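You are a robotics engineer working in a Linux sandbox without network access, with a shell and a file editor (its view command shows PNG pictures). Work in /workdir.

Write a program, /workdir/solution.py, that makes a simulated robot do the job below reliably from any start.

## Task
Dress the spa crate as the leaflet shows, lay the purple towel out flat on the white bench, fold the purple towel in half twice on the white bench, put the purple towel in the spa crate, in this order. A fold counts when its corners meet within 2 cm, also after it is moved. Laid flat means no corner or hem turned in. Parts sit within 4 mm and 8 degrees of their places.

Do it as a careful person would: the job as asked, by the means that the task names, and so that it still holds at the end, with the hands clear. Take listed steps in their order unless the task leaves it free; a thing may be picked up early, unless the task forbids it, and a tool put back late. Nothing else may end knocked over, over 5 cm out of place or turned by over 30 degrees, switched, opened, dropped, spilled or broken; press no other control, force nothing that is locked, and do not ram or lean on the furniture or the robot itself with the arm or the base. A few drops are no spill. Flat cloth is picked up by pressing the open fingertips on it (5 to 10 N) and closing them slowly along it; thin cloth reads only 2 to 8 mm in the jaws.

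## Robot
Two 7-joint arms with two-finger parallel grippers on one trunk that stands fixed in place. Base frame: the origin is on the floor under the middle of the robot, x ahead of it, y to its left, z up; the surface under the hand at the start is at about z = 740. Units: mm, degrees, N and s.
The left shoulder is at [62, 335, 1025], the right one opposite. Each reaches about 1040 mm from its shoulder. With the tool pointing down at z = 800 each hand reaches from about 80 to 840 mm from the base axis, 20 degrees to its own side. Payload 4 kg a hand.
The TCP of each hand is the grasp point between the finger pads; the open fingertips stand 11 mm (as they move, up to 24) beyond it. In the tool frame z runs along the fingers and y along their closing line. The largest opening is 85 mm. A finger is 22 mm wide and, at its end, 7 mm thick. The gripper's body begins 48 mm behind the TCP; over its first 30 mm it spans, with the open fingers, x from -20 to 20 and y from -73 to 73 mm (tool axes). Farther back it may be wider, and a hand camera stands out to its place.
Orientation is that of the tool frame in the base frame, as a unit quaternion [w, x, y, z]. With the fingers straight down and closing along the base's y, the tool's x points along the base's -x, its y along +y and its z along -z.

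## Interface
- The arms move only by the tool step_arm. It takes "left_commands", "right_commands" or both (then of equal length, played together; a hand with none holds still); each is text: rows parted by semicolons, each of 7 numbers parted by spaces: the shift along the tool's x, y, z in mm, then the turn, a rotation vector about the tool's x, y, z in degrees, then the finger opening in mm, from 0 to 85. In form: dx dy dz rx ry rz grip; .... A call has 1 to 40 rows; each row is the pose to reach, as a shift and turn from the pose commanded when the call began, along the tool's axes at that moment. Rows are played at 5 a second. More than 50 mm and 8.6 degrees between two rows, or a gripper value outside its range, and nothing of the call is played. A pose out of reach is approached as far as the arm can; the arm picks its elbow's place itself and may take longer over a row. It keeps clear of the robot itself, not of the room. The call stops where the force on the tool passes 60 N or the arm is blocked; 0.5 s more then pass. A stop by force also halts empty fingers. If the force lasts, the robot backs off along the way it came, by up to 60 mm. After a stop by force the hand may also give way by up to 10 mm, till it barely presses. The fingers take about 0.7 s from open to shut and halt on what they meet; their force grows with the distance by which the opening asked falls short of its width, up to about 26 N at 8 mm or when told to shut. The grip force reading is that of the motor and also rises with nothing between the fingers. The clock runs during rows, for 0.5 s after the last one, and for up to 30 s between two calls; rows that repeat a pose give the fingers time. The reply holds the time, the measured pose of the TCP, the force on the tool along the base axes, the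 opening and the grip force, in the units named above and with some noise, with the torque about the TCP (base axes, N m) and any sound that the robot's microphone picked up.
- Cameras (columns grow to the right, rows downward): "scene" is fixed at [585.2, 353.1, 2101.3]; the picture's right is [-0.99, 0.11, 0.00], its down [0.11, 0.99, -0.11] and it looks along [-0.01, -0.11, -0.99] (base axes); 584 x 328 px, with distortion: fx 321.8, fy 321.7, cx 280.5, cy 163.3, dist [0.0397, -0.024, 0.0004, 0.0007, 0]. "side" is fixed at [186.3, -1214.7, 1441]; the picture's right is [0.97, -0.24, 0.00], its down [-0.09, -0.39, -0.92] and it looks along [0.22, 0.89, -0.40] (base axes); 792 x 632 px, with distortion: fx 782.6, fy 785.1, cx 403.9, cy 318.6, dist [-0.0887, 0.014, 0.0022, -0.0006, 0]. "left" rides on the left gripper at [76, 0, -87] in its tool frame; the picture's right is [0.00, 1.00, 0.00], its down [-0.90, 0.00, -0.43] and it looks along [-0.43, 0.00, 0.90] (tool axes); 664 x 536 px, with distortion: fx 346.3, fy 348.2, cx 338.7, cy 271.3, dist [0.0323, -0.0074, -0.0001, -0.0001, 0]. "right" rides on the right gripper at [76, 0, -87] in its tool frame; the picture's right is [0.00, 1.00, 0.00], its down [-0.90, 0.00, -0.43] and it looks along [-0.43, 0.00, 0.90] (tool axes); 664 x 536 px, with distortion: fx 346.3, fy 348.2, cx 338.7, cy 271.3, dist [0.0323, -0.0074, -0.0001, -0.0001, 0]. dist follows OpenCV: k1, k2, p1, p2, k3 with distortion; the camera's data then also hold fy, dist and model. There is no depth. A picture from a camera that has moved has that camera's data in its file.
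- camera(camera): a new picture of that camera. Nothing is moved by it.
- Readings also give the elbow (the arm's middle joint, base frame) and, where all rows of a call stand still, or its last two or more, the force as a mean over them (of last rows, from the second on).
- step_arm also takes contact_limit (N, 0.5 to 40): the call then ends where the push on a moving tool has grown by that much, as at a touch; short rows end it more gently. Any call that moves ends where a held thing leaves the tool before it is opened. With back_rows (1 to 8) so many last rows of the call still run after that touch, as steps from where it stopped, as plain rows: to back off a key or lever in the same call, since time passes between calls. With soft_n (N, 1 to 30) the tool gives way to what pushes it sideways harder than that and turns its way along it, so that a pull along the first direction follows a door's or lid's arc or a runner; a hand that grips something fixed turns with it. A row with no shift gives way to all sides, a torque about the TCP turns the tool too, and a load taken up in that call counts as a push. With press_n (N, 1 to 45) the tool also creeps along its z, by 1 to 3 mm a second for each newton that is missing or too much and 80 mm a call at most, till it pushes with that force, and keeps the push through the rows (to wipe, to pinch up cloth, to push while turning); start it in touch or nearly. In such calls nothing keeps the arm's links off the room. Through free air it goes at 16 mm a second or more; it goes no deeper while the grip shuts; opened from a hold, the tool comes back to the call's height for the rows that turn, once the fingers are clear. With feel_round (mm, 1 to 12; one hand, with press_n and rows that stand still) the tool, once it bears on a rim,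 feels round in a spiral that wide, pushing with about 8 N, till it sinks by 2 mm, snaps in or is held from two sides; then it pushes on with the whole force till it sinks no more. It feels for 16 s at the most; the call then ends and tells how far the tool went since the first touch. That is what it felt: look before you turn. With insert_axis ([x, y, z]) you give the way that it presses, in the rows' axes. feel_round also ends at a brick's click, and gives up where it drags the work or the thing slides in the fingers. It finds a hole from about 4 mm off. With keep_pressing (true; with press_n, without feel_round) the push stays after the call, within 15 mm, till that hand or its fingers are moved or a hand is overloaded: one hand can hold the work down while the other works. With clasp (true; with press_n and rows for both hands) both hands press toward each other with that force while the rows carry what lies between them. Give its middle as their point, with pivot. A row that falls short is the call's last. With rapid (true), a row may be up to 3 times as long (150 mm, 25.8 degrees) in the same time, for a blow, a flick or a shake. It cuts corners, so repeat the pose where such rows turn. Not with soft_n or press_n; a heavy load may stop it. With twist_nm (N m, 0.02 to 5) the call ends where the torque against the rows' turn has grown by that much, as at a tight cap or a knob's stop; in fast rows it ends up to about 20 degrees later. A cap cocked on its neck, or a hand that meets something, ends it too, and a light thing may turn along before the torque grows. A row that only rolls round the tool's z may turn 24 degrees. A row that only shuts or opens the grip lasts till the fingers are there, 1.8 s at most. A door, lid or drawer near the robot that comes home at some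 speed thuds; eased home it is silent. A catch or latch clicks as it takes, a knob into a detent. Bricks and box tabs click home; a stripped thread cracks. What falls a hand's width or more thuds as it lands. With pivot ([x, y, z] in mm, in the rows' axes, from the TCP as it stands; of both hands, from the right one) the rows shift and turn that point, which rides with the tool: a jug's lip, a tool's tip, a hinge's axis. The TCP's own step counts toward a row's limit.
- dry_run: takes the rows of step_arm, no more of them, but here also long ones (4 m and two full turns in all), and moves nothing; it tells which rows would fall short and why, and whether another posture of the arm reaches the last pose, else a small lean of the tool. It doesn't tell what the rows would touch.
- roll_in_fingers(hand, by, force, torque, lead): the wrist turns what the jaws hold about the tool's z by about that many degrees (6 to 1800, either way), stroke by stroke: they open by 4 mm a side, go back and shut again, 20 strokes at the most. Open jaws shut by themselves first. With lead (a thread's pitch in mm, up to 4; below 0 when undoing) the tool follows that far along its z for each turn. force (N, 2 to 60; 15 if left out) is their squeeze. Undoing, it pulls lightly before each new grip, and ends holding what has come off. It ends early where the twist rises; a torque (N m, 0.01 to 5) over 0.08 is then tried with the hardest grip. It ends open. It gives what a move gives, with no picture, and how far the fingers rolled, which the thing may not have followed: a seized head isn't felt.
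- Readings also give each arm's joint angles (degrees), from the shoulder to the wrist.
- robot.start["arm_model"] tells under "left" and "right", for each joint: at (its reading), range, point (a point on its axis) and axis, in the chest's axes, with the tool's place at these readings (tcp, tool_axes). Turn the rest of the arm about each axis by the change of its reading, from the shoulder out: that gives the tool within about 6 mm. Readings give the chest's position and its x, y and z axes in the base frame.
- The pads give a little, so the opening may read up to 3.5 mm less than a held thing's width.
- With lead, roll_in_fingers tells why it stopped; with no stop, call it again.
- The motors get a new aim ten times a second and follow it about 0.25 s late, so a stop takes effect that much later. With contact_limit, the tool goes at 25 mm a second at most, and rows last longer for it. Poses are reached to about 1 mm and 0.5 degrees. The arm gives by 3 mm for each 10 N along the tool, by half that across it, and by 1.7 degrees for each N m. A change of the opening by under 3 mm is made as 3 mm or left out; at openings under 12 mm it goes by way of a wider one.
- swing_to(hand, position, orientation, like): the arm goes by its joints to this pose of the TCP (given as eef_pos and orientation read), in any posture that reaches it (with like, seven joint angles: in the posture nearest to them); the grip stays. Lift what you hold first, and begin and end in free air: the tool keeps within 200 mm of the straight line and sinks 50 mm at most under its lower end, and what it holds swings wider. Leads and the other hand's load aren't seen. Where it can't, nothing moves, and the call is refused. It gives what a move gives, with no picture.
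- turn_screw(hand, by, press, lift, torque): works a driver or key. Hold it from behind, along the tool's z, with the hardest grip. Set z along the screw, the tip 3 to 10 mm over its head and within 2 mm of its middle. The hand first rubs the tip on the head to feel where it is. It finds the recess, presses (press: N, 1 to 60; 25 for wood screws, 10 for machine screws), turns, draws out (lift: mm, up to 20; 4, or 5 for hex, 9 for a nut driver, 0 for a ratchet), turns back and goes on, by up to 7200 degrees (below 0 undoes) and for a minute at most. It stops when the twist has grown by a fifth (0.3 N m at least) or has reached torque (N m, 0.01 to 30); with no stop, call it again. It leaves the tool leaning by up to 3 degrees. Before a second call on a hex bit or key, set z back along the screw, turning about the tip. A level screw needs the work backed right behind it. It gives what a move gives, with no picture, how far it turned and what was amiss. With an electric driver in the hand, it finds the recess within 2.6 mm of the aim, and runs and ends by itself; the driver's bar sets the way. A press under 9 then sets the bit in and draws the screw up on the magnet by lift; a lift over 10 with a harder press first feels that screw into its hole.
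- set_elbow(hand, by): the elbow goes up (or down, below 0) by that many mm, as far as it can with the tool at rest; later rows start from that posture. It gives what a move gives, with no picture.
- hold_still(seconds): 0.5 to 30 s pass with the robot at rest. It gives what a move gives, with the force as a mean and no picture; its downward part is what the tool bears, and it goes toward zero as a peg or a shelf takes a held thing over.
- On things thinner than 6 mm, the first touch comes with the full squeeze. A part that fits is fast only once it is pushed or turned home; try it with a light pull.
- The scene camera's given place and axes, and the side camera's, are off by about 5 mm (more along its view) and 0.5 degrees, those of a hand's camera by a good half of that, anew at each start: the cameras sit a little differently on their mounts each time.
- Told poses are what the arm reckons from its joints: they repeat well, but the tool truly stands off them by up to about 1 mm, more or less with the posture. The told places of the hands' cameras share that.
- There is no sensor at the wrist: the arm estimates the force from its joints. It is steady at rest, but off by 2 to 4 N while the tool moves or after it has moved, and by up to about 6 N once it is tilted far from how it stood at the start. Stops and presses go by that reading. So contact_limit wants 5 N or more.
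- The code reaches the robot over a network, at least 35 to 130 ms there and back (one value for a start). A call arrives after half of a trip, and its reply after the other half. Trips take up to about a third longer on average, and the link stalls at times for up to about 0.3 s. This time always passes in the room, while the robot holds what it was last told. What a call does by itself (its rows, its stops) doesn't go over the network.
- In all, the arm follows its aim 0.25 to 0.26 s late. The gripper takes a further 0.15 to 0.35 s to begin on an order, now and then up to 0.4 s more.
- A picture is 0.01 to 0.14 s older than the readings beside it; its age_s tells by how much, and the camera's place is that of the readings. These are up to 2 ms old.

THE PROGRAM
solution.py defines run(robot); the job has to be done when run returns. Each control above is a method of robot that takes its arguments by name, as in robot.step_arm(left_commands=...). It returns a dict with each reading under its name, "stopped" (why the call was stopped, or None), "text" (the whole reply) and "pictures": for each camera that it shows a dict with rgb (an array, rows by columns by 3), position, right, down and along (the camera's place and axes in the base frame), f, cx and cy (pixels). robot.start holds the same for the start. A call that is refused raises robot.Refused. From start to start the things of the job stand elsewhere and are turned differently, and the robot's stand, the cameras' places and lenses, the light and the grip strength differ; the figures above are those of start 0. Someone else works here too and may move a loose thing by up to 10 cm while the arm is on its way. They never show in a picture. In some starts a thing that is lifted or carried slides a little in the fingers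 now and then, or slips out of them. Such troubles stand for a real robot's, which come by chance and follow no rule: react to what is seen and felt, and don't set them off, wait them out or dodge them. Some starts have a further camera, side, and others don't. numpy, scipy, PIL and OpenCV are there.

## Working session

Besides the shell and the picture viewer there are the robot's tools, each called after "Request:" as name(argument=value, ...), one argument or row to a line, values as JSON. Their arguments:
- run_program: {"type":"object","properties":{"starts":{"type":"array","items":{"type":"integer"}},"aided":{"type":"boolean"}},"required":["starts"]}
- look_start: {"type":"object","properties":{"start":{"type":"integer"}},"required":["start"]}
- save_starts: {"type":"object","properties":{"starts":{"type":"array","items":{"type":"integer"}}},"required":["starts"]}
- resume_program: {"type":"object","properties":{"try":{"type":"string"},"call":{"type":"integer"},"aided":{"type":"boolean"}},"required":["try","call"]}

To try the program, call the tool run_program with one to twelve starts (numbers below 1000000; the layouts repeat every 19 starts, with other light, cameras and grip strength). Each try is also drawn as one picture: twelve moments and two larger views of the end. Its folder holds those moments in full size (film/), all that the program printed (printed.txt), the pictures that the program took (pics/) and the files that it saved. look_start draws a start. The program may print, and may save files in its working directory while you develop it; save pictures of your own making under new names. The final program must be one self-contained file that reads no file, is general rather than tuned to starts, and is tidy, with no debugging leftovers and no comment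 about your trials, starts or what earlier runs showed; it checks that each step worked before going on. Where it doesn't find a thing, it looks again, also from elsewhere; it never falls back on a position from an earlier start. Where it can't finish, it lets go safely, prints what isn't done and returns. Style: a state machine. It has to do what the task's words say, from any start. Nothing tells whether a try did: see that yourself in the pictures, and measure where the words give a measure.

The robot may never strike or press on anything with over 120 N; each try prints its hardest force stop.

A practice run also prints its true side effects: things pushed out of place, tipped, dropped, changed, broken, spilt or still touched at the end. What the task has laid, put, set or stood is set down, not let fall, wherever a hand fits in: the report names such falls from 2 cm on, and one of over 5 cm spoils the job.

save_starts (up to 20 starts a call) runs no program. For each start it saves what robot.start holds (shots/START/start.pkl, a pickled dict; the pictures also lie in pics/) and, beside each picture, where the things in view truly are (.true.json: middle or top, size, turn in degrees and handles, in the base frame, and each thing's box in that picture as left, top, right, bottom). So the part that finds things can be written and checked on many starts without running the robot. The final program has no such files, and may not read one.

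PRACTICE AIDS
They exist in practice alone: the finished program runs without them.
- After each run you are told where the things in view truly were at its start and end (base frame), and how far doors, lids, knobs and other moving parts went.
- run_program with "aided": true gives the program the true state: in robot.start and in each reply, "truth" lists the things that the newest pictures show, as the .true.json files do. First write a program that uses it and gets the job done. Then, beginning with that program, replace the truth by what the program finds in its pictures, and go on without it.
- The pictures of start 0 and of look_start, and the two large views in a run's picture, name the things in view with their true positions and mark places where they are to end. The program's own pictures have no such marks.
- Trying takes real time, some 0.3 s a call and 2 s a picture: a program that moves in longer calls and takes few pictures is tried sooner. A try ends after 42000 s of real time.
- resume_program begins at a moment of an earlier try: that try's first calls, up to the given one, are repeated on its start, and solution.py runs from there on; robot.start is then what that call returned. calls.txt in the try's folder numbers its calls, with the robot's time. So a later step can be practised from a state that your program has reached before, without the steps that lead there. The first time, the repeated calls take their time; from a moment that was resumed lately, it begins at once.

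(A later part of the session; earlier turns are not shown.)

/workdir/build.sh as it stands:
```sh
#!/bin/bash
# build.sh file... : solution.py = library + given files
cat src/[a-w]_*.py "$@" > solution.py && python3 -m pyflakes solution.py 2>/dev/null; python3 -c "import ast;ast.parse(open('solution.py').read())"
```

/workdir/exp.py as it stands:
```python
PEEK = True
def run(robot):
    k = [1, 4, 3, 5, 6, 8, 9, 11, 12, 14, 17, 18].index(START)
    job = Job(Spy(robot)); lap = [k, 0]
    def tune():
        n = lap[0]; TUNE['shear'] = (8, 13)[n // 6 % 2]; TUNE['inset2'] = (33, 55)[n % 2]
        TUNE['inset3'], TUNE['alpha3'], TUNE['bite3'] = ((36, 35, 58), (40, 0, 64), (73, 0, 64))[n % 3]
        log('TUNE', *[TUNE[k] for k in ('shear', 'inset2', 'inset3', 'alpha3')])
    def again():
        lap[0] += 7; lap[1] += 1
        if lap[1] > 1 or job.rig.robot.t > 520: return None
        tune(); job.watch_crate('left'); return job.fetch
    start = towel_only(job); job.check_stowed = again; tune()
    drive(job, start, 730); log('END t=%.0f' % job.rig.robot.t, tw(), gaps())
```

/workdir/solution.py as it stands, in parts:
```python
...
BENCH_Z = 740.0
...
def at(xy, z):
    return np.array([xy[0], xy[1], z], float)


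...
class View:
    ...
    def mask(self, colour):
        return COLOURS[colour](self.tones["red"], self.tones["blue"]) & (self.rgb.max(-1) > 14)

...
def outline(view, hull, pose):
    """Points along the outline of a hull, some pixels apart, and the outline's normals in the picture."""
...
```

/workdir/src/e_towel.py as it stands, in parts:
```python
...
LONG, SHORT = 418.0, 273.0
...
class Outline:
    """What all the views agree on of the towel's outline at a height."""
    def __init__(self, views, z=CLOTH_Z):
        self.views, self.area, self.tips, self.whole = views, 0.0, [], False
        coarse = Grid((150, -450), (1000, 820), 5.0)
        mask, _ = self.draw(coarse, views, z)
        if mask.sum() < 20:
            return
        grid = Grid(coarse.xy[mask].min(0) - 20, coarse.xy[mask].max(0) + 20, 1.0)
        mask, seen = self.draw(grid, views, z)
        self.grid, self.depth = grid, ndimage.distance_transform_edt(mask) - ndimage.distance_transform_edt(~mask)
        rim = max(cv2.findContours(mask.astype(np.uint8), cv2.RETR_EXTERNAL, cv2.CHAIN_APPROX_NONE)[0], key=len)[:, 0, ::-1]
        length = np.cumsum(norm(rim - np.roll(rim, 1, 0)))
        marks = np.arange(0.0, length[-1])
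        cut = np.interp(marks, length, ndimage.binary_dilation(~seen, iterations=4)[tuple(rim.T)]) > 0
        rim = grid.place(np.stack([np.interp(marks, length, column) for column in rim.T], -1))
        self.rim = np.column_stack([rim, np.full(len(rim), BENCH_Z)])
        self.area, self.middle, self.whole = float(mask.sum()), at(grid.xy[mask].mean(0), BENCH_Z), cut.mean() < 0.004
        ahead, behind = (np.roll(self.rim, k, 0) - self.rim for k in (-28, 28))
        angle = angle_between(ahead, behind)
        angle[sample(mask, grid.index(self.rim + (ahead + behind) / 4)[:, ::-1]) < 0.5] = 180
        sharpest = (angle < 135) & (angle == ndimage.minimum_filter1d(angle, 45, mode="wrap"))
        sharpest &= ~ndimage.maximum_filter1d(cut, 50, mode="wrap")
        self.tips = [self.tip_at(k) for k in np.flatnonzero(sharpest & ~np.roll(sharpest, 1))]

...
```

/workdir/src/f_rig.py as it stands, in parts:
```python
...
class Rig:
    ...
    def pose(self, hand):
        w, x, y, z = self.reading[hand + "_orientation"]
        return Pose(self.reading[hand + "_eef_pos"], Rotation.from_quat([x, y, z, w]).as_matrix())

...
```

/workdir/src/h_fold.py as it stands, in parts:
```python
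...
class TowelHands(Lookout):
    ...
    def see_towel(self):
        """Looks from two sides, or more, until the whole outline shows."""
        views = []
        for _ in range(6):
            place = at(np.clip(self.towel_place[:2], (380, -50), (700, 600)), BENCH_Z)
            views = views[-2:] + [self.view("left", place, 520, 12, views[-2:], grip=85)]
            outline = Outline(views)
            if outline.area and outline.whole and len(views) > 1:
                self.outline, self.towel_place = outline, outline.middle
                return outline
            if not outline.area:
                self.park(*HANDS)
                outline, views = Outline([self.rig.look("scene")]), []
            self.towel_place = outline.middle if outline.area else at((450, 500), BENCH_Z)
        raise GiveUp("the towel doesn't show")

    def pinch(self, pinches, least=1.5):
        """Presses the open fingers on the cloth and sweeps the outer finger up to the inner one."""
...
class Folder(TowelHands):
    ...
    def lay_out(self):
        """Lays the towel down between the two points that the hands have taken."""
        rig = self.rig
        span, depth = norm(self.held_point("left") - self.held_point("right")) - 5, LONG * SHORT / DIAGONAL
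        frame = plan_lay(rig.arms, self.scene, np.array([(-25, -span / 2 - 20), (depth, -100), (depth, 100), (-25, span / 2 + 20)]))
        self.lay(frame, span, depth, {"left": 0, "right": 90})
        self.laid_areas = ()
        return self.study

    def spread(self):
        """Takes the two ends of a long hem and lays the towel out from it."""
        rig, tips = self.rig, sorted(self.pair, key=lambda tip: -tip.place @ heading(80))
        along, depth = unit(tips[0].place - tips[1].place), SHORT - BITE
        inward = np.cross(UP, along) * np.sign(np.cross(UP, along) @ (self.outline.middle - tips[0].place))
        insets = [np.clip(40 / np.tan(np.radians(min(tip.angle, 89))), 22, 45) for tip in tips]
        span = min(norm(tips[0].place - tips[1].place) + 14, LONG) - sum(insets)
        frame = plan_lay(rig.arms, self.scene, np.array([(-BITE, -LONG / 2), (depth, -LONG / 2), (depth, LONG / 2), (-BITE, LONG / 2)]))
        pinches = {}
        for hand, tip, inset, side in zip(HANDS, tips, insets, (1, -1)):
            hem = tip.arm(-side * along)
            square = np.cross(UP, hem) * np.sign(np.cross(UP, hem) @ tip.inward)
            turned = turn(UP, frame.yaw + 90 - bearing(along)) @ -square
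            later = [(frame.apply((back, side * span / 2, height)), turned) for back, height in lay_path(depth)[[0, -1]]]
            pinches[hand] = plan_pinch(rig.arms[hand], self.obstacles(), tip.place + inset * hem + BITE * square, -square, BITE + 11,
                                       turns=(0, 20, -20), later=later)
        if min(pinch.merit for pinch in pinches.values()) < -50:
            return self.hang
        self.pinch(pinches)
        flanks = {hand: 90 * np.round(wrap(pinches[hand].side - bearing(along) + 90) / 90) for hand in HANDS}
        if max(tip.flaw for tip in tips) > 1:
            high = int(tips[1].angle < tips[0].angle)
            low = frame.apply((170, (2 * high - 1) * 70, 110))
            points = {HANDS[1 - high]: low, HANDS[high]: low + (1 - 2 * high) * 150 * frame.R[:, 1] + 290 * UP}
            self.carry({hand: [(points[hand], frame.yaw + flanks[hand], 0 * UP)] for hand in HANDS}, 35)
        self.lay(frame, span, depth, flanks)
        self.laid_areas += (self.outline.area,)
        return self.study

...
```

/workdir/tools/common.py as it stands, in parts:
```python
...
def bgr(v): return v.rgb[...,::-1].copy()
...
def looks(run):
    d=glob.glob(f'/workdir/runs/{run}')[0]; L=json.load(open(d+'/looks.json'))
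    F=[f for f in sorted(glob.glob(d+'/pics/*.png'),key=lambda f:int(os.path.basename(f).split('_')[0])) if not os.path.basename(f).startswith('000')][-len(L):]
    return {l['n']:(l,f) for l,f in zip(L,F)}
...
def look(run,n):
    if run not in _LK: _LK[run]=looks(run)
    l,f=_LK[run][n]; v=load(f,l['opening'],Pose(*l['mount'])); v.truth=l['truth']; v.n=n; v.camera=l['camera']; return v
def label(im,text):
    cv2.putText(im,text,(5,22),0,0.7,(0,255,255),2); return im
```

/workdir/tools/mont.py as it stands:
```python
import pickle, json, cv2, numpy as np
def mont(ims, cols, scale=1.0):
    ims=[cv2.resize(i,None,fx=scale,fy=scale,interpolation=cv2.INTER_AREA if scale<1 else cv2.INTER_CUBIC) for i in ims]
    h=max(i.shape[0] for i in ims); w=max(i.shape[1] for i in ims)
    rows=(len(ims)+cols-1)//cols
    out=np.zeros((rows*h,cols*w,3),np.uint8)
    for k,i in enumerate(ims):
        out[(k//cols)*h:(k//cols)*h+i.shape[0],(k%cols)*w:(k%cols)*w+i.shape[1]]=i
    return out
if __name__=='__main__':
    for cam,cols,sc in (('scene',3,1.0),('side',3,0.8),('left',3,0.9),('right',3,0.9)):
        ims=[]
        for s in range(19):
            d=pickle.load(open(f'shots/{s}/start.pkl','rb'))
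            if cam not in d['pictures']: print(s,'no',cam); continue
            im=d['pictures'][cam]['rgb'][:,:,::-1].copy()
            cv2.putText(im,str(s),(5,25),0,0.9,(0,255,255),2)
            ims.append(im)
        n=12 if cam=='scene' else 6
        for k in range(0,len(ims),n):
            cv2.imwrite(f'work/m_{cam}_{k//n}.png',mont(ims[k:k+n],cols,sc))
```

```bash
cd /workdir; python3 - <<'E'
exec(open('/workdir/tools/common.py').read())
L=looks('021_start10'); ns=sorted(L)[-6:]; print(ns)
vs=[look('021_start10',n) for n in ns]
for k in range(len(vs)):
    o=Outline(vs[max(0,k-2):k+1]); print(ns[k], vs[k].pose.p, o.area/LONG/SHORT, o.whole)
cv2.imwrite('work/a.png',mont([label(bgr(v),str(v.n)) for v in vs],3,0.6))
E
sed -n 1,110p src/e_plan.py
```

```text
[88, 90, 92, 94, 96, 98]
88 [ 443.32  559.79 1248.15] 0.9926915190073083 False
90 [ 522.95  387.82 1242.88] 1.0108488003224845 False
92 [ 522.26  393.82 1243.78] 1.0078517973254815 False
94 [ 469.86  592.53 1241.82] 1.004004767162662 False
96 [ 523.84  498.41 1246.83] 0.9972834183360499 False
98 [ 521.83  392.82 1244.18] 0.9961529698371804 False


# ---------------------------------------------------------------- what stands where

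CLEAR_Z = BENCH_Z + 130


class Solid:
    """A box, or a cylinder about its z."""

    def __init__(self, pose, half, round_=False):
        self.pose, self.half, self.round = pose, np.asarray(half, float), round_

    @staticmethod
    def span(frame, low, high):
        return Solid(frame @ Pose(np.add(low, high) / 2), np.subtract(high, low) / 2)

    def distance(self, points):
        local = np.abs((points - self.pose.p) @ self.pose.R)
        if self.round:
            local = np.stack([np.hypot(local[..., 0], local[..., 1]), local[..., 2]], -1)
        over = local - self.half[-local.shape[-1]:]
        return norm(np.maximum(over, 0)) + np.minimum(over.max(-1), 0)

    def corners(self):
        return self.pose.apply(box_corners(-self.half, self.half))


BENCH = Solid.span(Pose(), (198, -400, 0), (978, 780, BENCH_Z))
SURROUNDINGS = [Solid.span(Pose(), (980, -2000, 0), (2000, 2000, 3000)),
                Solid.span(Pose(), (-1000, 790, 0), (2000, 2000, 3000)),
                Solid.span(Pose(), (-1000, -2000, 0), (2000, -590, 1150)),
                Solid.span(Pose(), (-200, -430, 0), (150, 430, 1500))]


def part_solids(part, pose):
    if part is BOW:
        return [Solid.span(pose, (-39, -12, -19), (39, 14, 32)), Solid.span(pose, (-8, -5, -35), (8, 8, 0))]
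    if part is BOTTLE:
        return [Solid(pose @ Pose((0, 0, -10)), (20, 20, 45), True), Solid(pose, (13, 13, 55), True)]
    return [Solid(pose, part.half, part.round)]


class Scene:
    """What has been found so far."""

    def __init__(self):
        self.crate = self.board = self.leaflet = self.towel = None
        self.loose, self.seated = {}, {}

    def place_of(self, part):
        return self.crate @ self.seated[part] if part in self.seated else self.loose.get(part)

    def crate_holds(self, points):
        return (np.abs(self.crate.inv().apply(points)[..., :2]) < CRATE_HALF).all()

    def things(self, without=None):
        """The solids on the bench."""
        solids = [self.towel] if self.towel else []
        if self.leaflet:
            solids.append(Solid(self.leaflet @ Pose(on_leaflet([(0, 150)])[0], turn((1, 0, 0), 57.5)), (220, 160, 10)))
        if self.board:
            solids += [Solid.span(self.board, (-70, -115, 0), (70, 115, BOARD_TOP)),
                       Solid.span(self.board, (-17, -90, 0), (17, -79, 26))]
        if self.crate:
            (x, y), spans = CRATE_HALF, []
            spans += [((-x, -y, 0), (x, y, FLOOR)), ((-x, -y, 0), (INSERT_EDGE, y, INSERT_TOP))]
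            spans += [((u, -y, 0), (u + WALL, y, RIM)) for u in (-x, x - WALL)]
            spans += [((-x, v, 0), (x, v + WALL, RIM)) for v in (-y, y - WALL)]
            solids += [Solid.span(self.crate, *span) for span in spans]
        for part in PARTS:
            if part is not without and self.place_of(part):
                solids += part_solids(part, self.place_of(part))
        return solids

    def solids(self, without=None):
        return [BENCH, *SURROUNDINGS, *self.things(without)]


FINGER_BALLS = 14


def hand_balls(opening):
    """Balls that fill the hand, the fingers' first: their middles in the tool's frame, and their radii."""
    half, tip = np.asarray(opening) / 2, tip_reach(np.asarray(opening))
    finger = [(x, half + 4, tip - 3.5, 4) for x in (-7.5, 0, 7.5)]
    finger += [(x, half + r, tip - back, r) for x in (-5, 5) for back, r in ((16, 6.5), (30, 8))]
    sides = [(0, half + 13, tip - 48, 17), (0, 44 + half / 5, -65, 24), (0, 22, -68, 22), (81, 12, -97, 30)]
    balls = [(x, side * y, z, r) for group in (finger, sides) for x, y, z, r in group for side in (1, -1)]
    balls += [(0, 0, -68, 22), (50, 0, -125, 28)] + [(0, 0, z, 50) for z in range(-120, -330, -50)]
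    return (np.stack([np.stack(np.broadcast_arrays(x, y, z, half)[:3], -1) for x, y, z, _ in balls], -2),
            np.array([ball[3] for ball in balls]))


def clearance(tools, opening, solids, first=0):
    """How far the hand keeps from the solids, up to 40 mm."""
    middles, radii = hand_balls(opening)
    points, room = tools.apply(middles)[..., first:, :], np.full(tools.p.shape[:-1], 40.0)
    for solid in solids:
        if room.size and solid.distance(tools.p).min() < 420:
            room = np.minimum(room, (solid.distance(points) - radii[first:]).min(-1))
    return room


# ---------------------------------------------------------------- choosing grasps and views

class Grasps:
    """The ways to take a part as it rests: tool poses in the part's frame, the widths taken and each one's worth."""

    def __init__(self, part, pose):
```

View /workdir/work/a.png

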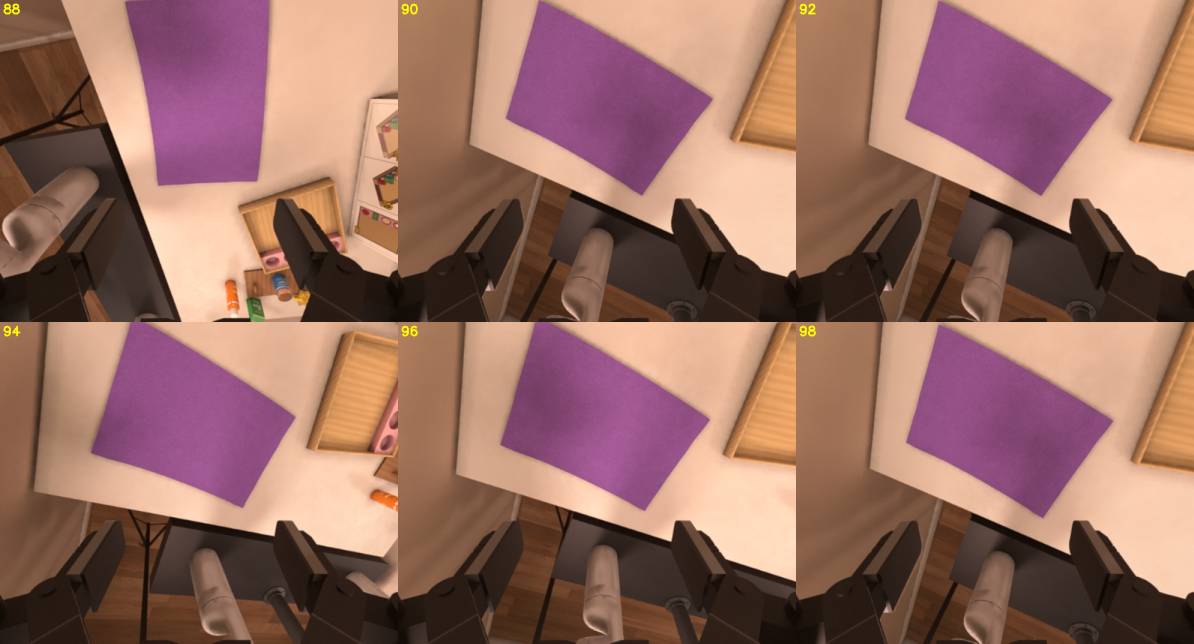

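```bash
cd /workdir; sed -n '/^CAMERA_PLACE/,$p' src/e_plan.py; grep -n "hidden" src/b_view.py | head; sed -n '/def hidden/,/^$/p' src/b_view.py
```

```text
CAMERA_PLACE, GAZE = np.array([76.0, 0.0, -87.0]), np.array([-0.19, 0.0, 0.982])


def plan_view(arm, scene, target, distance, slant, near, unlike=(), unlike_rolls=(), low=CLEAR_Z):
    """A pose that shows the target above the fingers from about that slant, and from other sides than given."""
    side, lean, toward = np.array(list(product(np.arange(0.0, 360, 20), (0, 12, 24, 36, 48), np.arange(0.0, 360, 30)))).T
    axes = tilted(side, lean, toward)
    gaze = axes @ GAZE
    tools = Pose(target - distance * gaze - axes @ CAMERA_PLACE, axes)
    floor = Solid.span(Pose(), (0, -1000, 0), (1000, 1000, low))
    merit = np.minimum(arm.ease(tools), 22) + 3 * np.minimum(clearance(tools, 85, [floor, *scene.solids()]), 15)
    merit -= 0.6 * np.abs(angle_between(gaze, -UP) - slant) + 0.015 * norm(tools.p - near.p)
    merit -= 0.04 * angle_between(axes[:, :, 0], near.R[:, 0]) + 0.05 * np.abs(axes[:, 2, 1]) * 90
    for eye in unlike:
        merit += 30 * np.minimum(np.abs(np.cross(gaze, unit(target - eye))[:, 2]) / 0.3, 1)
    for other in unlike_rolls:
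        merit += 0.3 * np.minimum(angle_between(axes[:, :, 0], other.R[:, 0]), 100)
    return tools[np.where(arm.ease(tools) > 8, merit, merit - 100).argmax()]
72:    def hidden(self):
151:            seen = [grid.draw(v, np.where(v.hidden, 0, v.mask(colour) - 0.25), BENCH_Z + z) for v in views]
    def hidden(self):
        """The pixels that the camera's own fingers take, and the picture's border."""
        mask = np.ones(self.rgb.shape[:2], bool)
        mask[3:-3, 3:-3] = False
        tip, half = tip_reach(self.opening), self.opening / 2
        for side in (1, -1) if self.tool else ():
            finger = box_corners((-12, half, tip - 40), (12, half + 14, tip + 1))
            links = np.vstack([box_corners((-18, half - 1, tip - 52), (18, half + 26, tip - 38)),
                               box_corners((-21, 8, -85), (21, 70, -78))])
            for points in (finger, links):
                mask |= self.cover(self.tool.apply(points * [1, side, 1]), 3)
        return mask
```

```bash
cd /workdir; python3 - <<'E'
import re
p='src/e_towel.py'; s=open(p).read()
s=s.replace("""        self.area, self.middle, self.whole = float(mask.sum()), at(grid.xy[mask].mean(0), BENCH_Z), cut.mean() < 0.004
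""","""        self.area, self.middle, self.whole = float(mask.sum()), at(grid.xy[mask].mean(0), BENCH_Z), cut.mean() < 0.004
        self.unseen = self.middle if self.whole else self.rim[cut].mean(0)
""")
open(p,'w').write(s)
p='src/h_fold.py'; s=open(p).read()
s=s.replace("""            self.towel_place = outline.middle if outline.area else at((450, 500), BENCH_Z)
""","""            self.towel_place = 0.6 * outline.middle + 0.4 * outline.unseen if outline.area else at((450, 500), BENCH_Z)
""")
s=s.replace("""        if min(pinch.merit for pinch in pinches.values()) < -50:
            return self.hang
        self.pinch(pinches)
""","""        self.tries["taking a hem"] += 1
        if min(pinch.merit for pinch in pinches.values()) < -50 or self.tries["taking a hem"] > 3:
            return self.hang
        self.pinch(pinches)
        del self.tries["taking a hem"]
""")
s=s.replace("""        self.laid_areas = ()
        return self.study
""","""        self.laid_areas, self.tries["taking a hem"] = (), 0
        return self.study
""")
open(p,'w').write(s)
E
./build.sh src/x_dbg.py exp.py; python3 -c "import ast;ast.parse(open('solution.py').read())"
```

```text
(no output)
```

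Request:
run_program(
  starts=[1,4,3,5,6,8,9,11,12,14,17,18],
  aided=true,
)

```text
start 1: the program ran to its end; ended at 716 s after 295 calls; force stops 0; side effects: none; picture: runs/022_start1/film.png
truly, at the start (base frame, mm): spa crate middle [498.0, 94.0, 758.0], turned 95.0 degrees; citrus lotion bottle middle [818.0, -87.0, 795.0], turned 10.0 degrees; bath salts jar middle [661.0, -314.0, 774.0], turned -65.0 degrees; guest soap middle [423.0, -134.0, 779.0], turned 36.0 degrees; red votive candle middle [723.0, -12.0, 765.0], turned 146.0 degrees; yellow clip bow middle [450.0, -218.0, 761.0], turned -7.0 degrees; purple towel middle [600.0, 444.0, 760.0], its own corners [[485.0, 409.0, 745.0], [581.0, 363.0, 746.0], [748.0, 367.0, 748.0], [516.0, 456.0, 783.0]], 28% lying open; white bench top [588.0, 190.0, 740.0], turned -90.0 degrees; spa crate top [496.0, 124.0, 745.0], turned 95.0 degrees; tulle frill middle [339.0, -638.0, 971.0]; tulle frill middle [337.0, -670.0, 975.0]; lilac gift bag back handle middle [545.0, -727.0, 1002.0], turned -91.0 degrees; lilac gift bag front handle middle [510.0, -736.0, 997.0], turned -89.0 degrees; fern gift bag back handle middle [317.0, -650.0, 1009.0], turned -90.0 degrees; peony gift bag back handle middle [472.0, -755.0, 1022.0], turned -92.0 degrees; bottle cap middle [442.0, -730.0, 914.0], turned -80.0 degrees
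truly, at the end (base frame, mm): spa crate middle [498.0, 94.0, 758.0], turned 95.0 degrees; citrus lotion bottle middle [818.0, -87.0, 795.0], turned 10.0 degrees; bath salts jar middle [661.0, -314.0, 774.0], turned -65.0 degrees; guest soap middle [423.0, -134.0, 779.0], turned 36.0 degrees; red votive candle middle [723.0, -12.0, 765.0], turned 146.0 degrees; yellow clip bow middle [450.0, -218.0, 761.0], turned -7.0 degrees; purple towel middle [502.0, 138.0, 757.0], its own corners [[404.0, 209.0, 749.0], [386.0, 195.0, 748.0], [401.0, 154.0, 750.0], [407.0, 175.0, 748.0]], 29% lying open; white bench top [588.0, 190.0, 740.0], turned -90.0 degrees; spa crate top [496.0, 124.0, 745.0], turned 95.0 degrees; tulle frill middle [339.0, -638.0, 971.0]; fern gift bag back handle middle [317.0, -650.0, 1009.0], turned -90.0 degrees; fern gift bag front handle middle [271.0, -655.0, 1003.0], turned -88.0 degrees; bottle cap middle [294.0, -616.0, 914.0], turned -83.0 degrees; tulle frill middle [337.0, -670.0, 975.0]; fern gift bow middle [253.0, -659.0, 986.0], turned -88.0 degrees; clear cap middle [300.0, -691.0, 934.0], turned -85.0 degrees

start 4: the program ran to its end; ended at 710 s after 312 calls; force stops 0; side effects: none; picture: runs/022_start4/film.png
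truly, at the start (base frame, mm): spa crate middle [501.0, 67.0, 758.0], turned -89.0 degrees; citrus lotion bottle middle [596.0, -131.0, 803.0], turned 123.0 degrees; bath salts jar middle [412.0, -246.0, 774.0], turned 99.0 degrees; guest soap middle [803.0, -233.0, 774.0], turned -106.0 degrees; red votive candle middle [790.0, -160.0, 760.0], turned 89.0 degrees; yellow clip bow middle [766.0, -312.0, 753.0], turned 151.0 degrees; purple towel middle [608.0, 366.0, 762.0], its own corners [[510.0, 312.0, 746.0], [622.0, 290.0, 743.0], [737.0, 286.0, 746.0], [544.0, 382.0, 783.0]], 27% lying open; white bench top [588.0, 190.0, 740.0], turned -90.0 degrees; spa crate top [501.0, 37.0, 745.0], turned -89.0 degrees; tulle frill middle [339.0, -638.0, 971.0]; lilac gift bag back handle middle [545.0, -727.0, 1002.0], turned -91.0 degrees; fern gift bag back handle middle [317.0, -650.0, 1009.0], turned -90.0 degrees; tulle frill middle [337.0, -670.0, 975.0]; lilac gift bag front handle middle [510.0, -736.0, 997.0], turned -89.0 degrees; peony gift bag back handle middle [472.0, -755.0, 1022.0], turned -92.0 degrees; lilac gift bow middle [492.0, -754.0, 1000.0], turned -89.0 degrees
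truly, at the end (base frame, mm): spa crate middle [501.0, 67.0, 758.0], turned -89.0 degrees; citrus lotion bottle middle [596.0, -131.0, 803.0], turned 123.0 degrees; bath salts jar middle [412.0, -246.0, 774.0], turned 99.0 degrees; guest soap middle [803.0, -233.0, 774.0], turned -106.0 degrees; red votive candle middle [790.0, -160.0, 760.0], turned 89.0 degrees; yellow clip bow middle [766.0, -312.0, 753.0], turned 151.0 degrees; purple towel middle [502.0, 45.0, 761.0], its own corners [[610.0, -16.0, 748.0], [506.0, 96.0, 748.0], [605.0, -4.0, 766.0], [603.0, -27.0, 750.0]], 26% lying open; white bench top [588.0, 190.0, 740.0], turned -90.0 degrees; spa crate top [501.0, 37.0, 745.0], turned -89.0 degrees; spa goods board middle [638.0, -187.0, 753.0], turned -91.0 degrees; tulle frill middle [339.0, -638.0, 971.0]; fern gift bag back handle middle [317.0, -650.0, 1009.0], turned -90.0 degrees; fern gift bag front handle middle [271.0, -655.0, 1003.0], turned -88.0 degrees; bottle cap middle [294.0, -616.0, 914.0], turned -83.0 degrees; tulle frill middle [337.0, -670.0, 975.0]; spa crate leaflet middle [869.0, 223.0, 873.0], turned -97.0 degrees

start 3: the program ran to its end; ended at 649 s after 276 calls; force stops 0; side effects: none; picture: runs/022_start3/film.png
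truly, at the start (base frame, mm): spa crate middle [651.0, 79.0, 758.0], turned 90.0 degrees; citrus lotion bottle middle [755.0, -160.0, 795.0], turned 143.0 degrees; bath salts jar middle [494.0, -299.0, 763.0], turned 7.0 degrees; guest soap middle [390.0, 45.0, 774.0], turned -88.0 degrees; red votive candle middle [713.0, -283.0, 765.0], turned 96.0 degrees; yellow clip bow middle [446.0, -121.0, 761.0], turned -153.0 degrees; purple towel middle [633.0, 405.0, 759.0], its own corners [[519.0, 386.0, 745.0], [604.0, 336.0, 744.0], [734.0, 266.0, 743.0], [549.0, 428.0, 800.0]], 29% lying open; white bench top [588.0, 190.0, 740.0], turned -90.0 degrees; spa crate top [651.0, 109.0, 745.0], turned 90.0 degrees; spa goods board middle [492.0, -172.0, 753.0], turned -80.0 degrees
truly, at the end (base frame, mm): spa crate middle [651.0, 79.0, 758.0], turned 90.0 degrees; citrus lotion bottle middle [755.0, -160.0, 795.0], turned 143.0 degrees; bath salts jar middle [494.0, -299.0, 763.0], turned 7.0 degrees; guest soap middle [390.0, 45.0, 774.0], turned -88.0 degrees; red votive candle middle [713.0, -283.0, 765.0], turned 96.0 degrees; yellow clip bow middle [446.0, -121.0, 761.0], turned -153.0 degrees; purple towel middle [648.0, 93.0, 761.0], its own corners [[573.0, 164.0, 754.0], [543.0, 134.0, 748.0], [583.0, 174.0, 755.0], [571.0, 173.0, 748.0]], 26% lying open; white bench top [588.0, 190.0, 740.0], turned -90.0 degrees; spa crate top [651.0, 109.0, 745.0], turned 90.0 degrees; tulle frill middle [339.0, -638.0, 971.0]; fern gift bag back handle middle [317.0, -650.0, 1009.0], turned -90.0 degrees; fern gift bag front handle middle [271.0, -655.0, 1003.0], turned -88.0 degrees; bottle cap middle [294.0, -616.0, 914.0], turned -83.0 degrees; tulle frill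 middle [338.0, -669.0, 975.0]; fern gift bow middle [253.0, -659.0, 986.0], turned -88.0 degrees; clear cap middle [300.0, -691.0, 934.0], turned -85.0 degrees

start 5: the program ran to its end; ended at 745 s after 300 calls; force stops 0; side effects: none; picture: runs/022_start5/film.png
truly, at the start (base frame, mm): spa crate middle [538.0, 99.0, 758.0], turned -170.0 degrees; citrus lotion bottle middle [817.0, -119.0, 795.0], turned -86.0 degrees; bath salts jar middle [507.0, -303.0, 774.0], turned -117.0 degrees; guest soap middle [748.0, -211.0, 753.0], turned 119.0 degrees; red votive candle middle [599.0, -242.0, 773.0], turned 50.0 degrees; yellow clip bow middle [410.0, -170.0, 753.0], turned -28.0 degrees; purple towel middle [524.0, 422.0, 761.0], its own corners [[434.0, 364.0, 745.0], [543.0, 347.0, 746.0], [653.0, 344.0, 746.0], [454.0, 388.0, 809.0]], 27% lying open; white bench top [588.0, 190.0, 740.0], turned -90.0 degrees; spa crate top [508.0, 94.0, 745.0], turned -170.0 degrees; spa goods board middle [574.0, -174.0, 753.0], turned -90.0 degrees; spa crate leaflet middle [842.0, 230.0, 873.0], turned -88.0 degrees
truly, at the end (base frame, mm): spa crate middle [538.0, 99.0, 758.0], turned -170.0 degrees; citrus lotion bottle middle [817.0, -119.0, 795.0], turned -86.0 degrees; bath salts jar middle [507.0, -303.0, 774.0], turned -117.0 degrees; guest soap middle [748.0, -211.0, 753.0], turned 119.0 degrees; red votive candle middle [599.0, -242.0, 773.0], turned 50.0 degrees; yellow clip bow middle [410.0, -170.0, 753.0], turned -28.0 degrees; purple towel middle [498.0, 97.0, 757.0], its own corners [[451.0, -8.0, 762.0], [454.0, -19.0, 754.0], [476.0, -11.0, 753.0], [460.0, -12.0, 748.0]], 27% lying open; white bench top [588.0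, 190.0, 740.0], turned -90.0 degrees; spa crate top [508.0, 94.0, 745.0], turned -170.0 degrees; spa goods board middle [574.0, -174.0, 753.0], turned -90.0 degrees; tulle frill middle [339.0, -638.0, 971.0]; fern gift bag back handle middle [317.0, -650.0, 1009.0], turned -90.0 degrees; fern gift bag front handle middle [271.0, -655.0, 1003.0], turned -88.0 degrees; bottle cap middle [294.0, -616.0, 914.0], turned -83.0 degrees; tulle frill middle [338.0, -669.0, 975.0]; fern gift bow middle [253.0, -659.0, 986.0], turned -88.0 degrees

start 6: the program ran to its end; ended at 664 s after 266 calls; force stops 0; side effects: none; picture: runs/022_start6/film.png
truly, at the start (base frame, mm): spa crate middle [567.0, 72.0, 758.0], turned 86.0 degrees; citrus lotion bottle middle [577.0, -231.0, 803.0], turned 145.0 degrees; bath salts jar middle [707.0, -215.0, 782.0], turned -74.0 degrees; guest soap middle [717.0, -339.0, 774.0], turned 52.0 degrees; red votive candle middle [496.0, -279.0, 765.0], turned -77.0 degrees; yellow clip bow middle [828.0, -115.0, 753.0], turned 54.0 degrees; purple towel middle [601.0, 453.0, 761.0], its own corners [[499.0, 402.0, 745.0], [607.0, 373.0, 747.0], [726.0, 360.0, 747.0], [523.0, 429.0, 789.0]], 28% lying open; white bench top [588.0, 190.0, 740.0], turned -90.0 degrees; spa crate top [570.0, 102.0, 745.0], turned 86.0 degrees; tulle frill middle [339.0, -638.0, 971.0]; tulle frill middle [338.0, -669.0, 975.0]; fern gift bag back handle middle [317.0, -650.0, 1009.0], turned -90.0 degrees; lilac gift bag back handle middle [545.0, -727.0, 1002.0], turned -91.0 degrees; peony gift bag back handle middle [472.0, -755.0, 1022.0], turned -92.0 degrees; lilac gift bag front handle middle [510.0, -736.0, 997.0], turned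 -89.0 degrees; lilac gift bow middle [492.0, -754.0, 1000.0], turned -89.0 degrees
truly, at the end (base frame, mm): spa crate middle [567.0, 72.0, 758.0], turned 86.0 degrees; citrus lotion bottle middle [577.0, -231.0, 803.0], turned 145.0 degrees; bath salts jar middle [707.0, -215.0, 782.0], turned -74.0 degrees; guest soap middle [717.0, -339.0, 774.0], turned 52.0 degrees; red votive candle middle [496.0, -279.0, 765.0], turned -77.0 degrees; yellow clip bow middle [828.0, -115.0, 753.0], turned 54.0 degrees; purple towel middle [575.0, 95.0, 759.0], its own corners [[500.0, 171.0, 759.0], [490.0, 168.0, 767.0], [492.0, 168.0, 773.0], [492.0, 181.0, 779.0]], 26% lying open; white bench top [588.0, 190.0, 740.0], turned -90.0 degrees; spa crate top [570.0, 102.0, 745.0], turned 86.0 degrees; tulle frill middle [339.0, -638.0, 971.0]; fern gift bag back handle middle [317.0, -650.0, 1009.0], turned -90.0 degrees; fern gift bag front handle middle [271.0, -655.0, 1003.0], turned -88.0 degrees; bottle cap middle [294.0, -616.0, 914.0], turned -83.0 degrees; tulle frill middle [338.0, -669.0, 975.0]; fern gift bow middle [253.0, -659.0, 986.0], turned -88.0 degrees; lilac gift bag back handle middle [545.0, -727.0, 1002.0], turned -91.0 degrees

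start 8: the program ran to its end; ended at 728 s after 287 calls; force stops 0; side effects: none; picture: runs/022_start8/film.png
truly, at the start (base frame, mm): spa crate middle [499.0, 97.0, 758.0], turned -168.0 degrees; citrus lotion bottle middle [772.0, -220.0, 795.0], turned -117.0 degrees; bath salts jar middle [371.0, -160.0, 774.0], turned -128.0 degrees; guest soap middle [643.0, -95.0, 774.0], turned -12.0 degrees; red votive candle middle [587.0, -321.0, 760.0], turned -7.0 degrees; yellow clip bow middle [669.0, -173.0, 761.0], turned 85.0 degrees; purple towel middle [621.0, 445.0, 760.0], its own corners [[511.0, 452.0, 743.0], [581.0, 376.0, 747.0], [682.0, 303.0, 743.0], [550.0, 483.0, 803.0]], 26% lying open; white bench top [588.0, 190.0, 740.0], turned -90.0 degrees; spa crate top [469.0, 91.0, 745.0], turned -168.0 degrees; tulle frill middle [339.0, -638.0, 971.0]; lilac gift bag back handle middle [545.0, -727.0, 1002.0], turned -91.0 degrees; lilac gift bag front handle middle [510.0, -736.0, 997.0], turned -89.0 degrees; tulle frill middle [337.0, -670.0, 975.0]; fern gift bag back handle middle [317.0, -650.0, 1009.0], turned -90.0 degrees; peony gift bag back handle middle [472.0, -755.0, 1022.0], turned -92.0 degrees; lilac gift bow middle [492.0, -754.0, 1000.0], turned -89.0 degrees
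truly, at the end (base frame, mm): spa crate middle [499.0, 97.0, 758.0], turned -168.0 degrees; citrus lotion bottle middle [772.0, -220.0, 795.0], turned -117.0 degrees; bath salts jar middle [371.0, -160.0, 774.0], turned -128.0 degrees; guest soap middle [643.0, -95.0, 774.0], turned -12.0 degrees; red votive candle middle [587.0, -321.0, 760.0], turned -7.0 degrees; yellow clip bow middle [669.0, -173.0, 761.0], turned 85.0 degrees; purple towel middle [477.0, 93.0, 758.0], its own corners [[431.0, -16.0, 748.0], [444.0, -19.0, 760.0], [426.0, 5.0, 751.0], [435.0, -8.0, 748.0]], 25% lying open; white bench top [588.0, 190.0, 740.0], turned -90.0 degrees; spa crate top [469.0, 90.0, 745.0], turned -168.0 degrees; spa goods board middle [583.0, -204.0, 753.0], turned -99.0 degrees; tulle frill middle [339.0, -638.0, 971.0]; fern gift bag back handle middle [317.0, -650.0, 1009.0], turned -90.0 degrees; fern gift bag front handle middle [271.0, -655.0, 1003.0], turned -88.0 degrees; tulle frill middle [337.0, -670.0, 975.0]; fern gift bow middle [253.0, -659.0, 986.0], turned -88.0 degrees; lilac gift bag back handle middle [545.0, -727.0, 1002.0], turned -91.0 degrees

start 9: the program ran to its end; ended at 616 s after 266 calls; force stops 0; side effects: none; picture: runs/022_start9/film.png
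truly, at the start (base frame, mm): spa crate middle [583.0, 104.0, 758.0], turned -162.0 degrees; citrus lotion bottle middle [582.0, -335.0, 795.0], turned 45.0 degrees; bath salts jar middle [307.0, -133.0, 774.0], turned 136.0 degrees; guest soap middle [487.0, -143.0, 782.0], turned 59.0 degrees; red votive candle middle [796.0, -135.0, 765.0], turned 148.0 degrees; yellow clip bow middle [658.0, -160.0, 761.0], turned -77.0 degrees; purple towel middle [612.0, 439.0, 762.0], its own corners [[518.0, 379.0, 745.0], [625.0, 362.0, 745.0], [746.0, 364.0, 743.0], [544.0, 397.0, 800.0]], 26% lying open; white bench top [588.0, 190.0, 740.0], turned -90.0 degrees; spa crate top [554.0, 95.0, 745.0], turned -162.0 degrees; spa goods board middle [588.0, -163.0, 753.0], turned -91.0 degrees
truly, at the end (base frame, mm): spa crate middle [583.0, 104.0, 758.0], turned -162.0 degrees; citrus lotion bottle middle [582.0, -335.0, 795.0], turned 45.0 degrees; bath salts jar middle [307.0, -133.0, 774.0], turned 136.0 degrees; guest soap middle [487.0, -143.0, 782.0], turned 59.0 degrees; red votive candle middle [796.0, -135.0, 765.0], turned 148.0 degrees; yellow clip bow middle [658.0, -160.0, 761.0], turned -77.0 degrees; purple towel middle [596.0, 177.0, 767.0], its own corners [[578.0, 252.0, 743.0], [624.0, 258.0, 753.0], [507.0, -11.0, 754.0], [561.0, 198.0, 792.0]], 36% lying open; white bench top [588.0, 190.0, 740.0], turned -90.0 degrees; spa crate top [554.0, 95.0, 745.0], turned -162.0 degrees; tulle frill middle [339.0, -638.0, 971.0]; fern gift bag back handle middle [317.0, -650.0, 1009.0], turned -90.0 degrees; fern gift bag front handle middle [271.0, -655.0, 1003.0], turned -88.0 degrees; tulle frill middle [337.0, -670.0, 975.0]; fern gift bow middle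 [253.0, -659.0, 986.0], turned -88.0 degrees; lilac gift bag back handle middle [545.0, -727.0, 1002.0], turned -91.0 degrees; peony gift bag back handle middle [472.0, -755.0, 1022.0], turned -92.0 degrees

start 11: the program ran to its end; ended at 690 s after 296 calls; force stops 0; side effects: none; picture: runs/022_start11/film.png
truly, at the start (base frame, mm): spa crate middle [596.0, 105.0, 758.0], turned -180.0 degrees; citrus lotion bottle middle [809.0, -254.0, 795.0], turned -109.0 degrees; bath salts jar middle [656.0, -223.0, 782.0], turned -93.0 degrees; guest soap middle [506.0, -350.0, 774.0], turned 148.0 degrees; red votive candle middle [557.0, -243.0, 773.0], turned -154.0 degrees; yellow clip bow middle [588.0, -139.0, 761.0], turned -178.0 degrees; purple towel middle [640.0, 449.0, 762.0], its own corners [[521.0, 425.0, 746.0], [608.0, 371.0, 747.0], [755.0, 327.0, 747.0], [558.0, 469.0, 798.0]], 26% lying open; white bench top [588.0, 190.0, 740.0], turned -90.0 degrees; spa crate top [566.0, 105.0, 745.0], turned -180.0 degrees; spa goods board middle [578.0, -179.0, 753.0], turned -93.0 degrees; spa crate leaflet middle [876.0, 78.0, 873.0], turned -97.0 degrees
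truly, at the end (base frame, mm): spa crate middle [596.0, 105.0, 758.0], turned -180.0 degrees; citrus lotion bottle middle [809.0, -254.0, 795.0], turned -109.0 degrees; bath salts jar middle [656.0, -223.0, 782.0], turned -93.0 degrees; guest soap middle [506.0, -350.0, 774.0], turned 148.0 degrees; red votive candle middle [557.0, -243.0, 773.0], turned -154.0 degrees; yellow clip bow middle [588.0, -139.0, 761.0], turned -178.0 degrees; purple towel middle [571.0, 108.0, 758.0], its own corners [[506.0, 20.0, 770.0], [503.0, 9.0, 757.0], [504.0, 23.0, 754.0], [493.0, 26.0, 748.0]], 26% lying open; white bench top [588.0, 190.0, 740.0], turned -90.0 degrees; spa crate top [566.0, 105.0, 745.0], turned -180.0 degrees; spa goods board middle [578.0, -179.0, 753.0], turned -93.0 degrees; tulle frill middle [339.0, -638.0, 971.0]; fern gift bag back handle middle [317.0, -650.0, 1009.0], turned -90.0 degrees; fern gift bag front handle middle [271.0, -655.0, 1003.0], turned -88.0 degrees; tulle frill middle [338.0, -669.0, 975.0]; fern gift bow middle [253.0, -659.0, 986.0], turned -88.0 degrees; spa crate leaflet middle [876.0, 78.0, 873.0], turned -97.0 degrees

start 12: the program ran to its end; ended at 724 s after 298 calls; force stops 0; side effects: none; picture: runs/022_start12/film.png
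truly, at the start (base frame, mm): spa crate middle [474.0, 116.0, 758.0], turned 59.0 degrees; citrus lotion bottle middle [769.0, -174.0, 795.0], turned 90.0 degrees; bath salts jar middle [677.0, -153.0, 763.0], turned 117.0 degrees; guest soap middle [593.0, -124.0, 782.0], turned 52.0 degrees; red votive candle middle [479.0, -295.0, 769.0], turned -53.0 degrees; yellow clip bow middle [382.0, -235.0, 758.0], turned 96.0 degrees; purple towel middle [629.0, 426.0, 762.0], its own corners [[527.0, 391.0, 743.0], [626.0, 349.0, 743.0], [750.0, 329.0, 748.0], [553.0, 424.0, 796.0]], 27% lying open; white bench top [588.0, 190.0, 740.0], turned -90.0 degrees; spa crate top [490.0, 142.0, 745.0], turned 59.0 degrees; tulle frill middle [339.0, -638.0, 971.0]; lilac gift bag back handle middle [545.0, -727.0, 1002.0], turned -91.0 degrees; tulle frill middle [337.0, -670.0, 975.0]; lilac gift bag front handle middle [510.0, -736.0, 997.0], turned -89.0 degrees; fern gift bag back handle middle [317.0, -650.0, 1009.0], turned -90.0 degrees; peony gift bag back handle middle [472.0, -755.0, 1022.0], turned -92.0 degrees; lilac gift bow middle [492.0, -754.0, 1000.0], turned -89.0 degrees
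truly, at the end (base frame, mm): spa crate middle [474.0, 116.0, 758.0], turned 59.0 degrees; citrus lotion bottle middle [769.0, -174.0, 795.0], turned 90.0 degrees; bath salts jar middle [677.0, -153.0, 763.0], turned 117.0 degrees; guest soap middle [593.0, -124.0, 782.0], turned 52.0 degrees; red votive candle middle [479.0, -295.0, 769.0], turned -53.0 degrees; yellow clip bow middle [382.0, -235.0, 758.0], turned 96.0 degrees; purple towel middle [474.0, 130.0, 758.0], its own corners [[457.0, 233.0, 748.0], [454.0, 239.0, 752.0], [437.0, 239.0, 752.0], [450.0, 246.0, 755.0]], 27% lying open; white bench top [588.0, 190.0, 740.0], turned -90.0 degrees; spa crate top [490.0, 142.0, 745.0], turned 59.0 degrees; tulle frill middle [339.0, -638.0, 971.0]; fern gift bag back handle middle [317.0, -650.0, 1009.0], turned -90.0 degrees; fern gift bag front handle middle [271.0, -655.0, 1003.0], turned -88.0 degrees; bottle cap middle [294.0, -616.0, 914.0], turned -83.0 degrees; tulle frill middle [337.0, -670.0, 975.0]; fern gift bow middle [253.0, -659.0, 986.0], turned -88.0 degrees; lilac gift bag back handle middle [545.0, -727.0, 1002.0], turned -91.0 degrees

start 14: the program ran to its end; ended at 709 s after 281 calls; force stops 0; side effects: none; picture: runs/022_start14/film.png
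truly, at the start (base frame, mm): spa crate middle [576.0, 109.0, 758.0], turned -113.0 degrees; citrus lotion bottle middle [344.0, -47.0, 795.0], turned 90.0 degrees; bath salts jar middle [626.0, -197.0, 782.0], turned -70.0 degrees; guest soap middle [528.0, -132.0, 782.0], turned 77.0 degrees; red votive candle middle [829.0, -180.0, 765.0], turned -45.0 degrees; yellow clip bow middle [418.0, -224.0, 753.0], turned 14.0 degrees; purple towel middle [558.0, 421.0, 761.0], its own corners [[448.0, 383.0, 745.0], [545.0, 341.0, 745.0], [692.0, 325.0, 743.0], [469.0, 436.0, 799.0]], 27% lying open; white bench top [588.0, 190.0, 740.0], turned -90.0 degrees; spa crate top [564.0, 81.0, 745.0], turned -113.0 degrees; spa goods board middle [583.0, -180.0, 753.0], turned -90.0 degrees
truly, at the end (base frame, mm): spa crate middle [576.0, 109.0, 758.0], turned -113.0 degrees; citrus lotion bottle middle [344.0, -47.0, 795.0], turned 90.0 degrees; bath salts jar middle [626.0, -197.0, 782.0], turned -70.0 degrees; guest soap middle [528.0, -132.0, 782.0], turned 77.0 degrees; red votive candle middle [829.0, -180.0, 765.0], turned -45.0 degrees; yellow clip bow middle [418.0, -224.0, 753.0], turned 14.0 degrees; purple towel middle [556.0, 85.0, 758.0], its own corners [[621.0, -12.0, 763.0], [630.0, -8.0, 755.0], [618.0, -2.0, 754.0], [617.0, -11.0, 748.0]], 26% lying open; white bench top [588.0, 190.0, 740.0], turned -90.0 degrees; spa crate top [564.0, 81.0, 745.0], turned -113.0 degrees; spa goods board middle [583.0, -180.0, 753.0], turned -90.0 degrees; tulle frill middle [339.0, -638.0, 971.0]; spa crate leaflet middle [880.0, 131.0, 873.0], turned -95.0 degrees; fern gift bag back handle middle [317.0, -650.0, 1009.0], turned -90.0 degrees; fern gift bag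 front handle middle [271.0, -655.0, 1003.0], turned -88.0 degrees; tulle frill middle [338.0, -669.0, 975.0]; bottle cap middle [294.0, -616.0, 914.0], turned -83.0 degrees

start 17: the program ran to its end; ended at 721 s after 288 calls; force stops 0; side effects: none; picture: runs/022_start17/film.png
truly, at the start (base frame, mm): spa crate middle [592.0, 72.0, 758.0], turned 89.0 degrees; citrus lotion bottle middle [807.0, -184.0, 795.0], turned 47.0 degrees; bath salts jar middle [726.0, -138.0, 774.0], turned -45.0 degrees; guest soap middle [579.0, -128.0, 782.0], turned 123.0 degrees; red votive candle middle [706.0, -337.0, 765.0], turned 149.0 degrees; yellow clip bow middle [377.0, -81.0, 758.0], turned 6.0 degrees; purple towel middle [591.0, 449.0, 761.0], its own corners [[490.0, 392.0, 745.0], [599.0, 368.0, 745.0], [707.0, 364.0, 747.0], [517.0, 434.0, 781.0]], 28% lying open; white bench top [588.0, 190.0, 740.0], turned -90.0 degrees; spa crate top [593.0, 102.0, 745.0], turned 89.0 degrees; spa goods board middle [498.0, -165.0, 753.0], turned -98.0 degrees
truly, at the end (base frame, mm): spa crate middle [592.0, 72.0, 758.0], turned 89.0 degrees; citrus lotion bottle middle [807.0, -184.0, 795.0], turned 47.0 degrees; bath salts jar middle [726.0, -138.0, 774.0], turned -45.0 degrees; guest soap middle [579.0, -128.0, 782.0], turned 123.0 degrees; red votive candle middle [706.0, -337.0, 765.0], turned 149.0 degrees; yellow clip bow middle [377.0, -81.0, 758.0], turned 6.0 degrees; purple towel middle [594.0, 95.0, 757.0], its own corners [[508.0, 176.0, 760.0], [498.0, 166.0, 750.0], [496.0, 148.0, 753.0], [504.0, 169.0, 748.0]], 28% lying open; white bench top [588.0, 190.0, 740.0], turned -90.0 degrees; spa crate top [593.0, 102.0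, 745.0], turned 89.0 degrees; tulle frill middle [339.0, -638.0, 971.0]; fern gift bag back handle middle [317.0, -650.0, 1009.0], turned -90.0 degrees; fern gift bag front handle middle [271.0, -655.0, 1003.0], turned -88.0 degrees; tulle frill middle [338.0, -669.0, 975.0]; fern gift bow middle [253.0, -659.0, 986.0], turned -88.0 degrees; spa goods board middle [498.0, -165.0, 753.0], turned -98.0 degrees; lilac gift bag back handle middle [545.0, -727.0, 1002.0], turned -91.0 degrees

start 18: the program ran to its end; ended at 626 s after 258 calls; force stops 0; side effects: none; picture: runs/022_start18/film.png
truly, at the start (base frame, mm): spa crate middle [646.0, 136.0, 758.0], turned 0.0 degrees; citrus lotion bottle middle [642.0, -56.0, 760.0], turned 116.0 degrees; bath salts jar middle [809.0, -111.0, 774.0], turned 173.0 degrees; guest soap middle [548.0, -180.0, 782.0], turned 20.0 degrees; red votive candle middle [705.0, -73.0, 765.0], turned -69.0 degrees; yellow clip bow middle [350.0, -134.0, 758.0], turned -124.0 degrees; purple towel middle [592.0, 451.0, 761.0], its own corners [[486.0, 412.0, 745.0], [587.0, 375.0, 744.0], [684.0, 346.0, 746.0], [519.0, 468.0, 790.0]], 26% lying open; white bench top [588.0, 190.0, 740.0], turned -90.0 degrees; spa crate top [676.0, 136.0, 745.0], turned 0.0 degrees; spa goods board middle [477.0, -121.0, 753.0], turned -83.0 degrees
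truly, at the end (base frame, mm): spa crate middle [646.0, 136.0, 758.0], turned 0.0 degrees; citrus lotion bottle middle [642.0, -56.0, 760.0], turned 116.0 degrees; bath salts jar middle [809.0, -111.0, 774.0], turned 173.0 degrees; guest soap middle [548.0, -180.0, 782.0], turned 20.0 degrees; red votive candle middle [705.0, -73.0, 765.0], turned -69.0 degrees; yellow clip bow middle [350.0, -134.0, 758.0], turned -124.0 degrees; purple towel middle [670.0, 134.0, 757.0], its own corners [[741.0, 229.0, 748.0], [721.0, 227.0, 748.0], [749.0, 217.0, 764.0], [744.0, 228.0, 753.0]], 27% lying open; white bench top [588.0, 190.0, 740.0], turned -90.0 degrees; spa crate top [676.0, 136.0, 745.0], turned 0.0 degrees; spa crate leaflet middle [902.0, 210.0, 873.0], turned -90.0 degrees; tulle frill middle [339.0, -638.0, 971.0]; fern gift bag back handle middle [317.0, -650.0, 1009.0], turned -90.0 degrees; fern gift bag front handle middle [271.0, -655.0, 1003.0], turned -88.0 degrees; bottle cap middle [294.0, -616.0, 914.0], turned -83.0 degrees; tulle frill middle [337.0, -670.0, 975.0]; fern gift bow middle [253.0, -659.0, 986.0], turned -88.0 degrees
```

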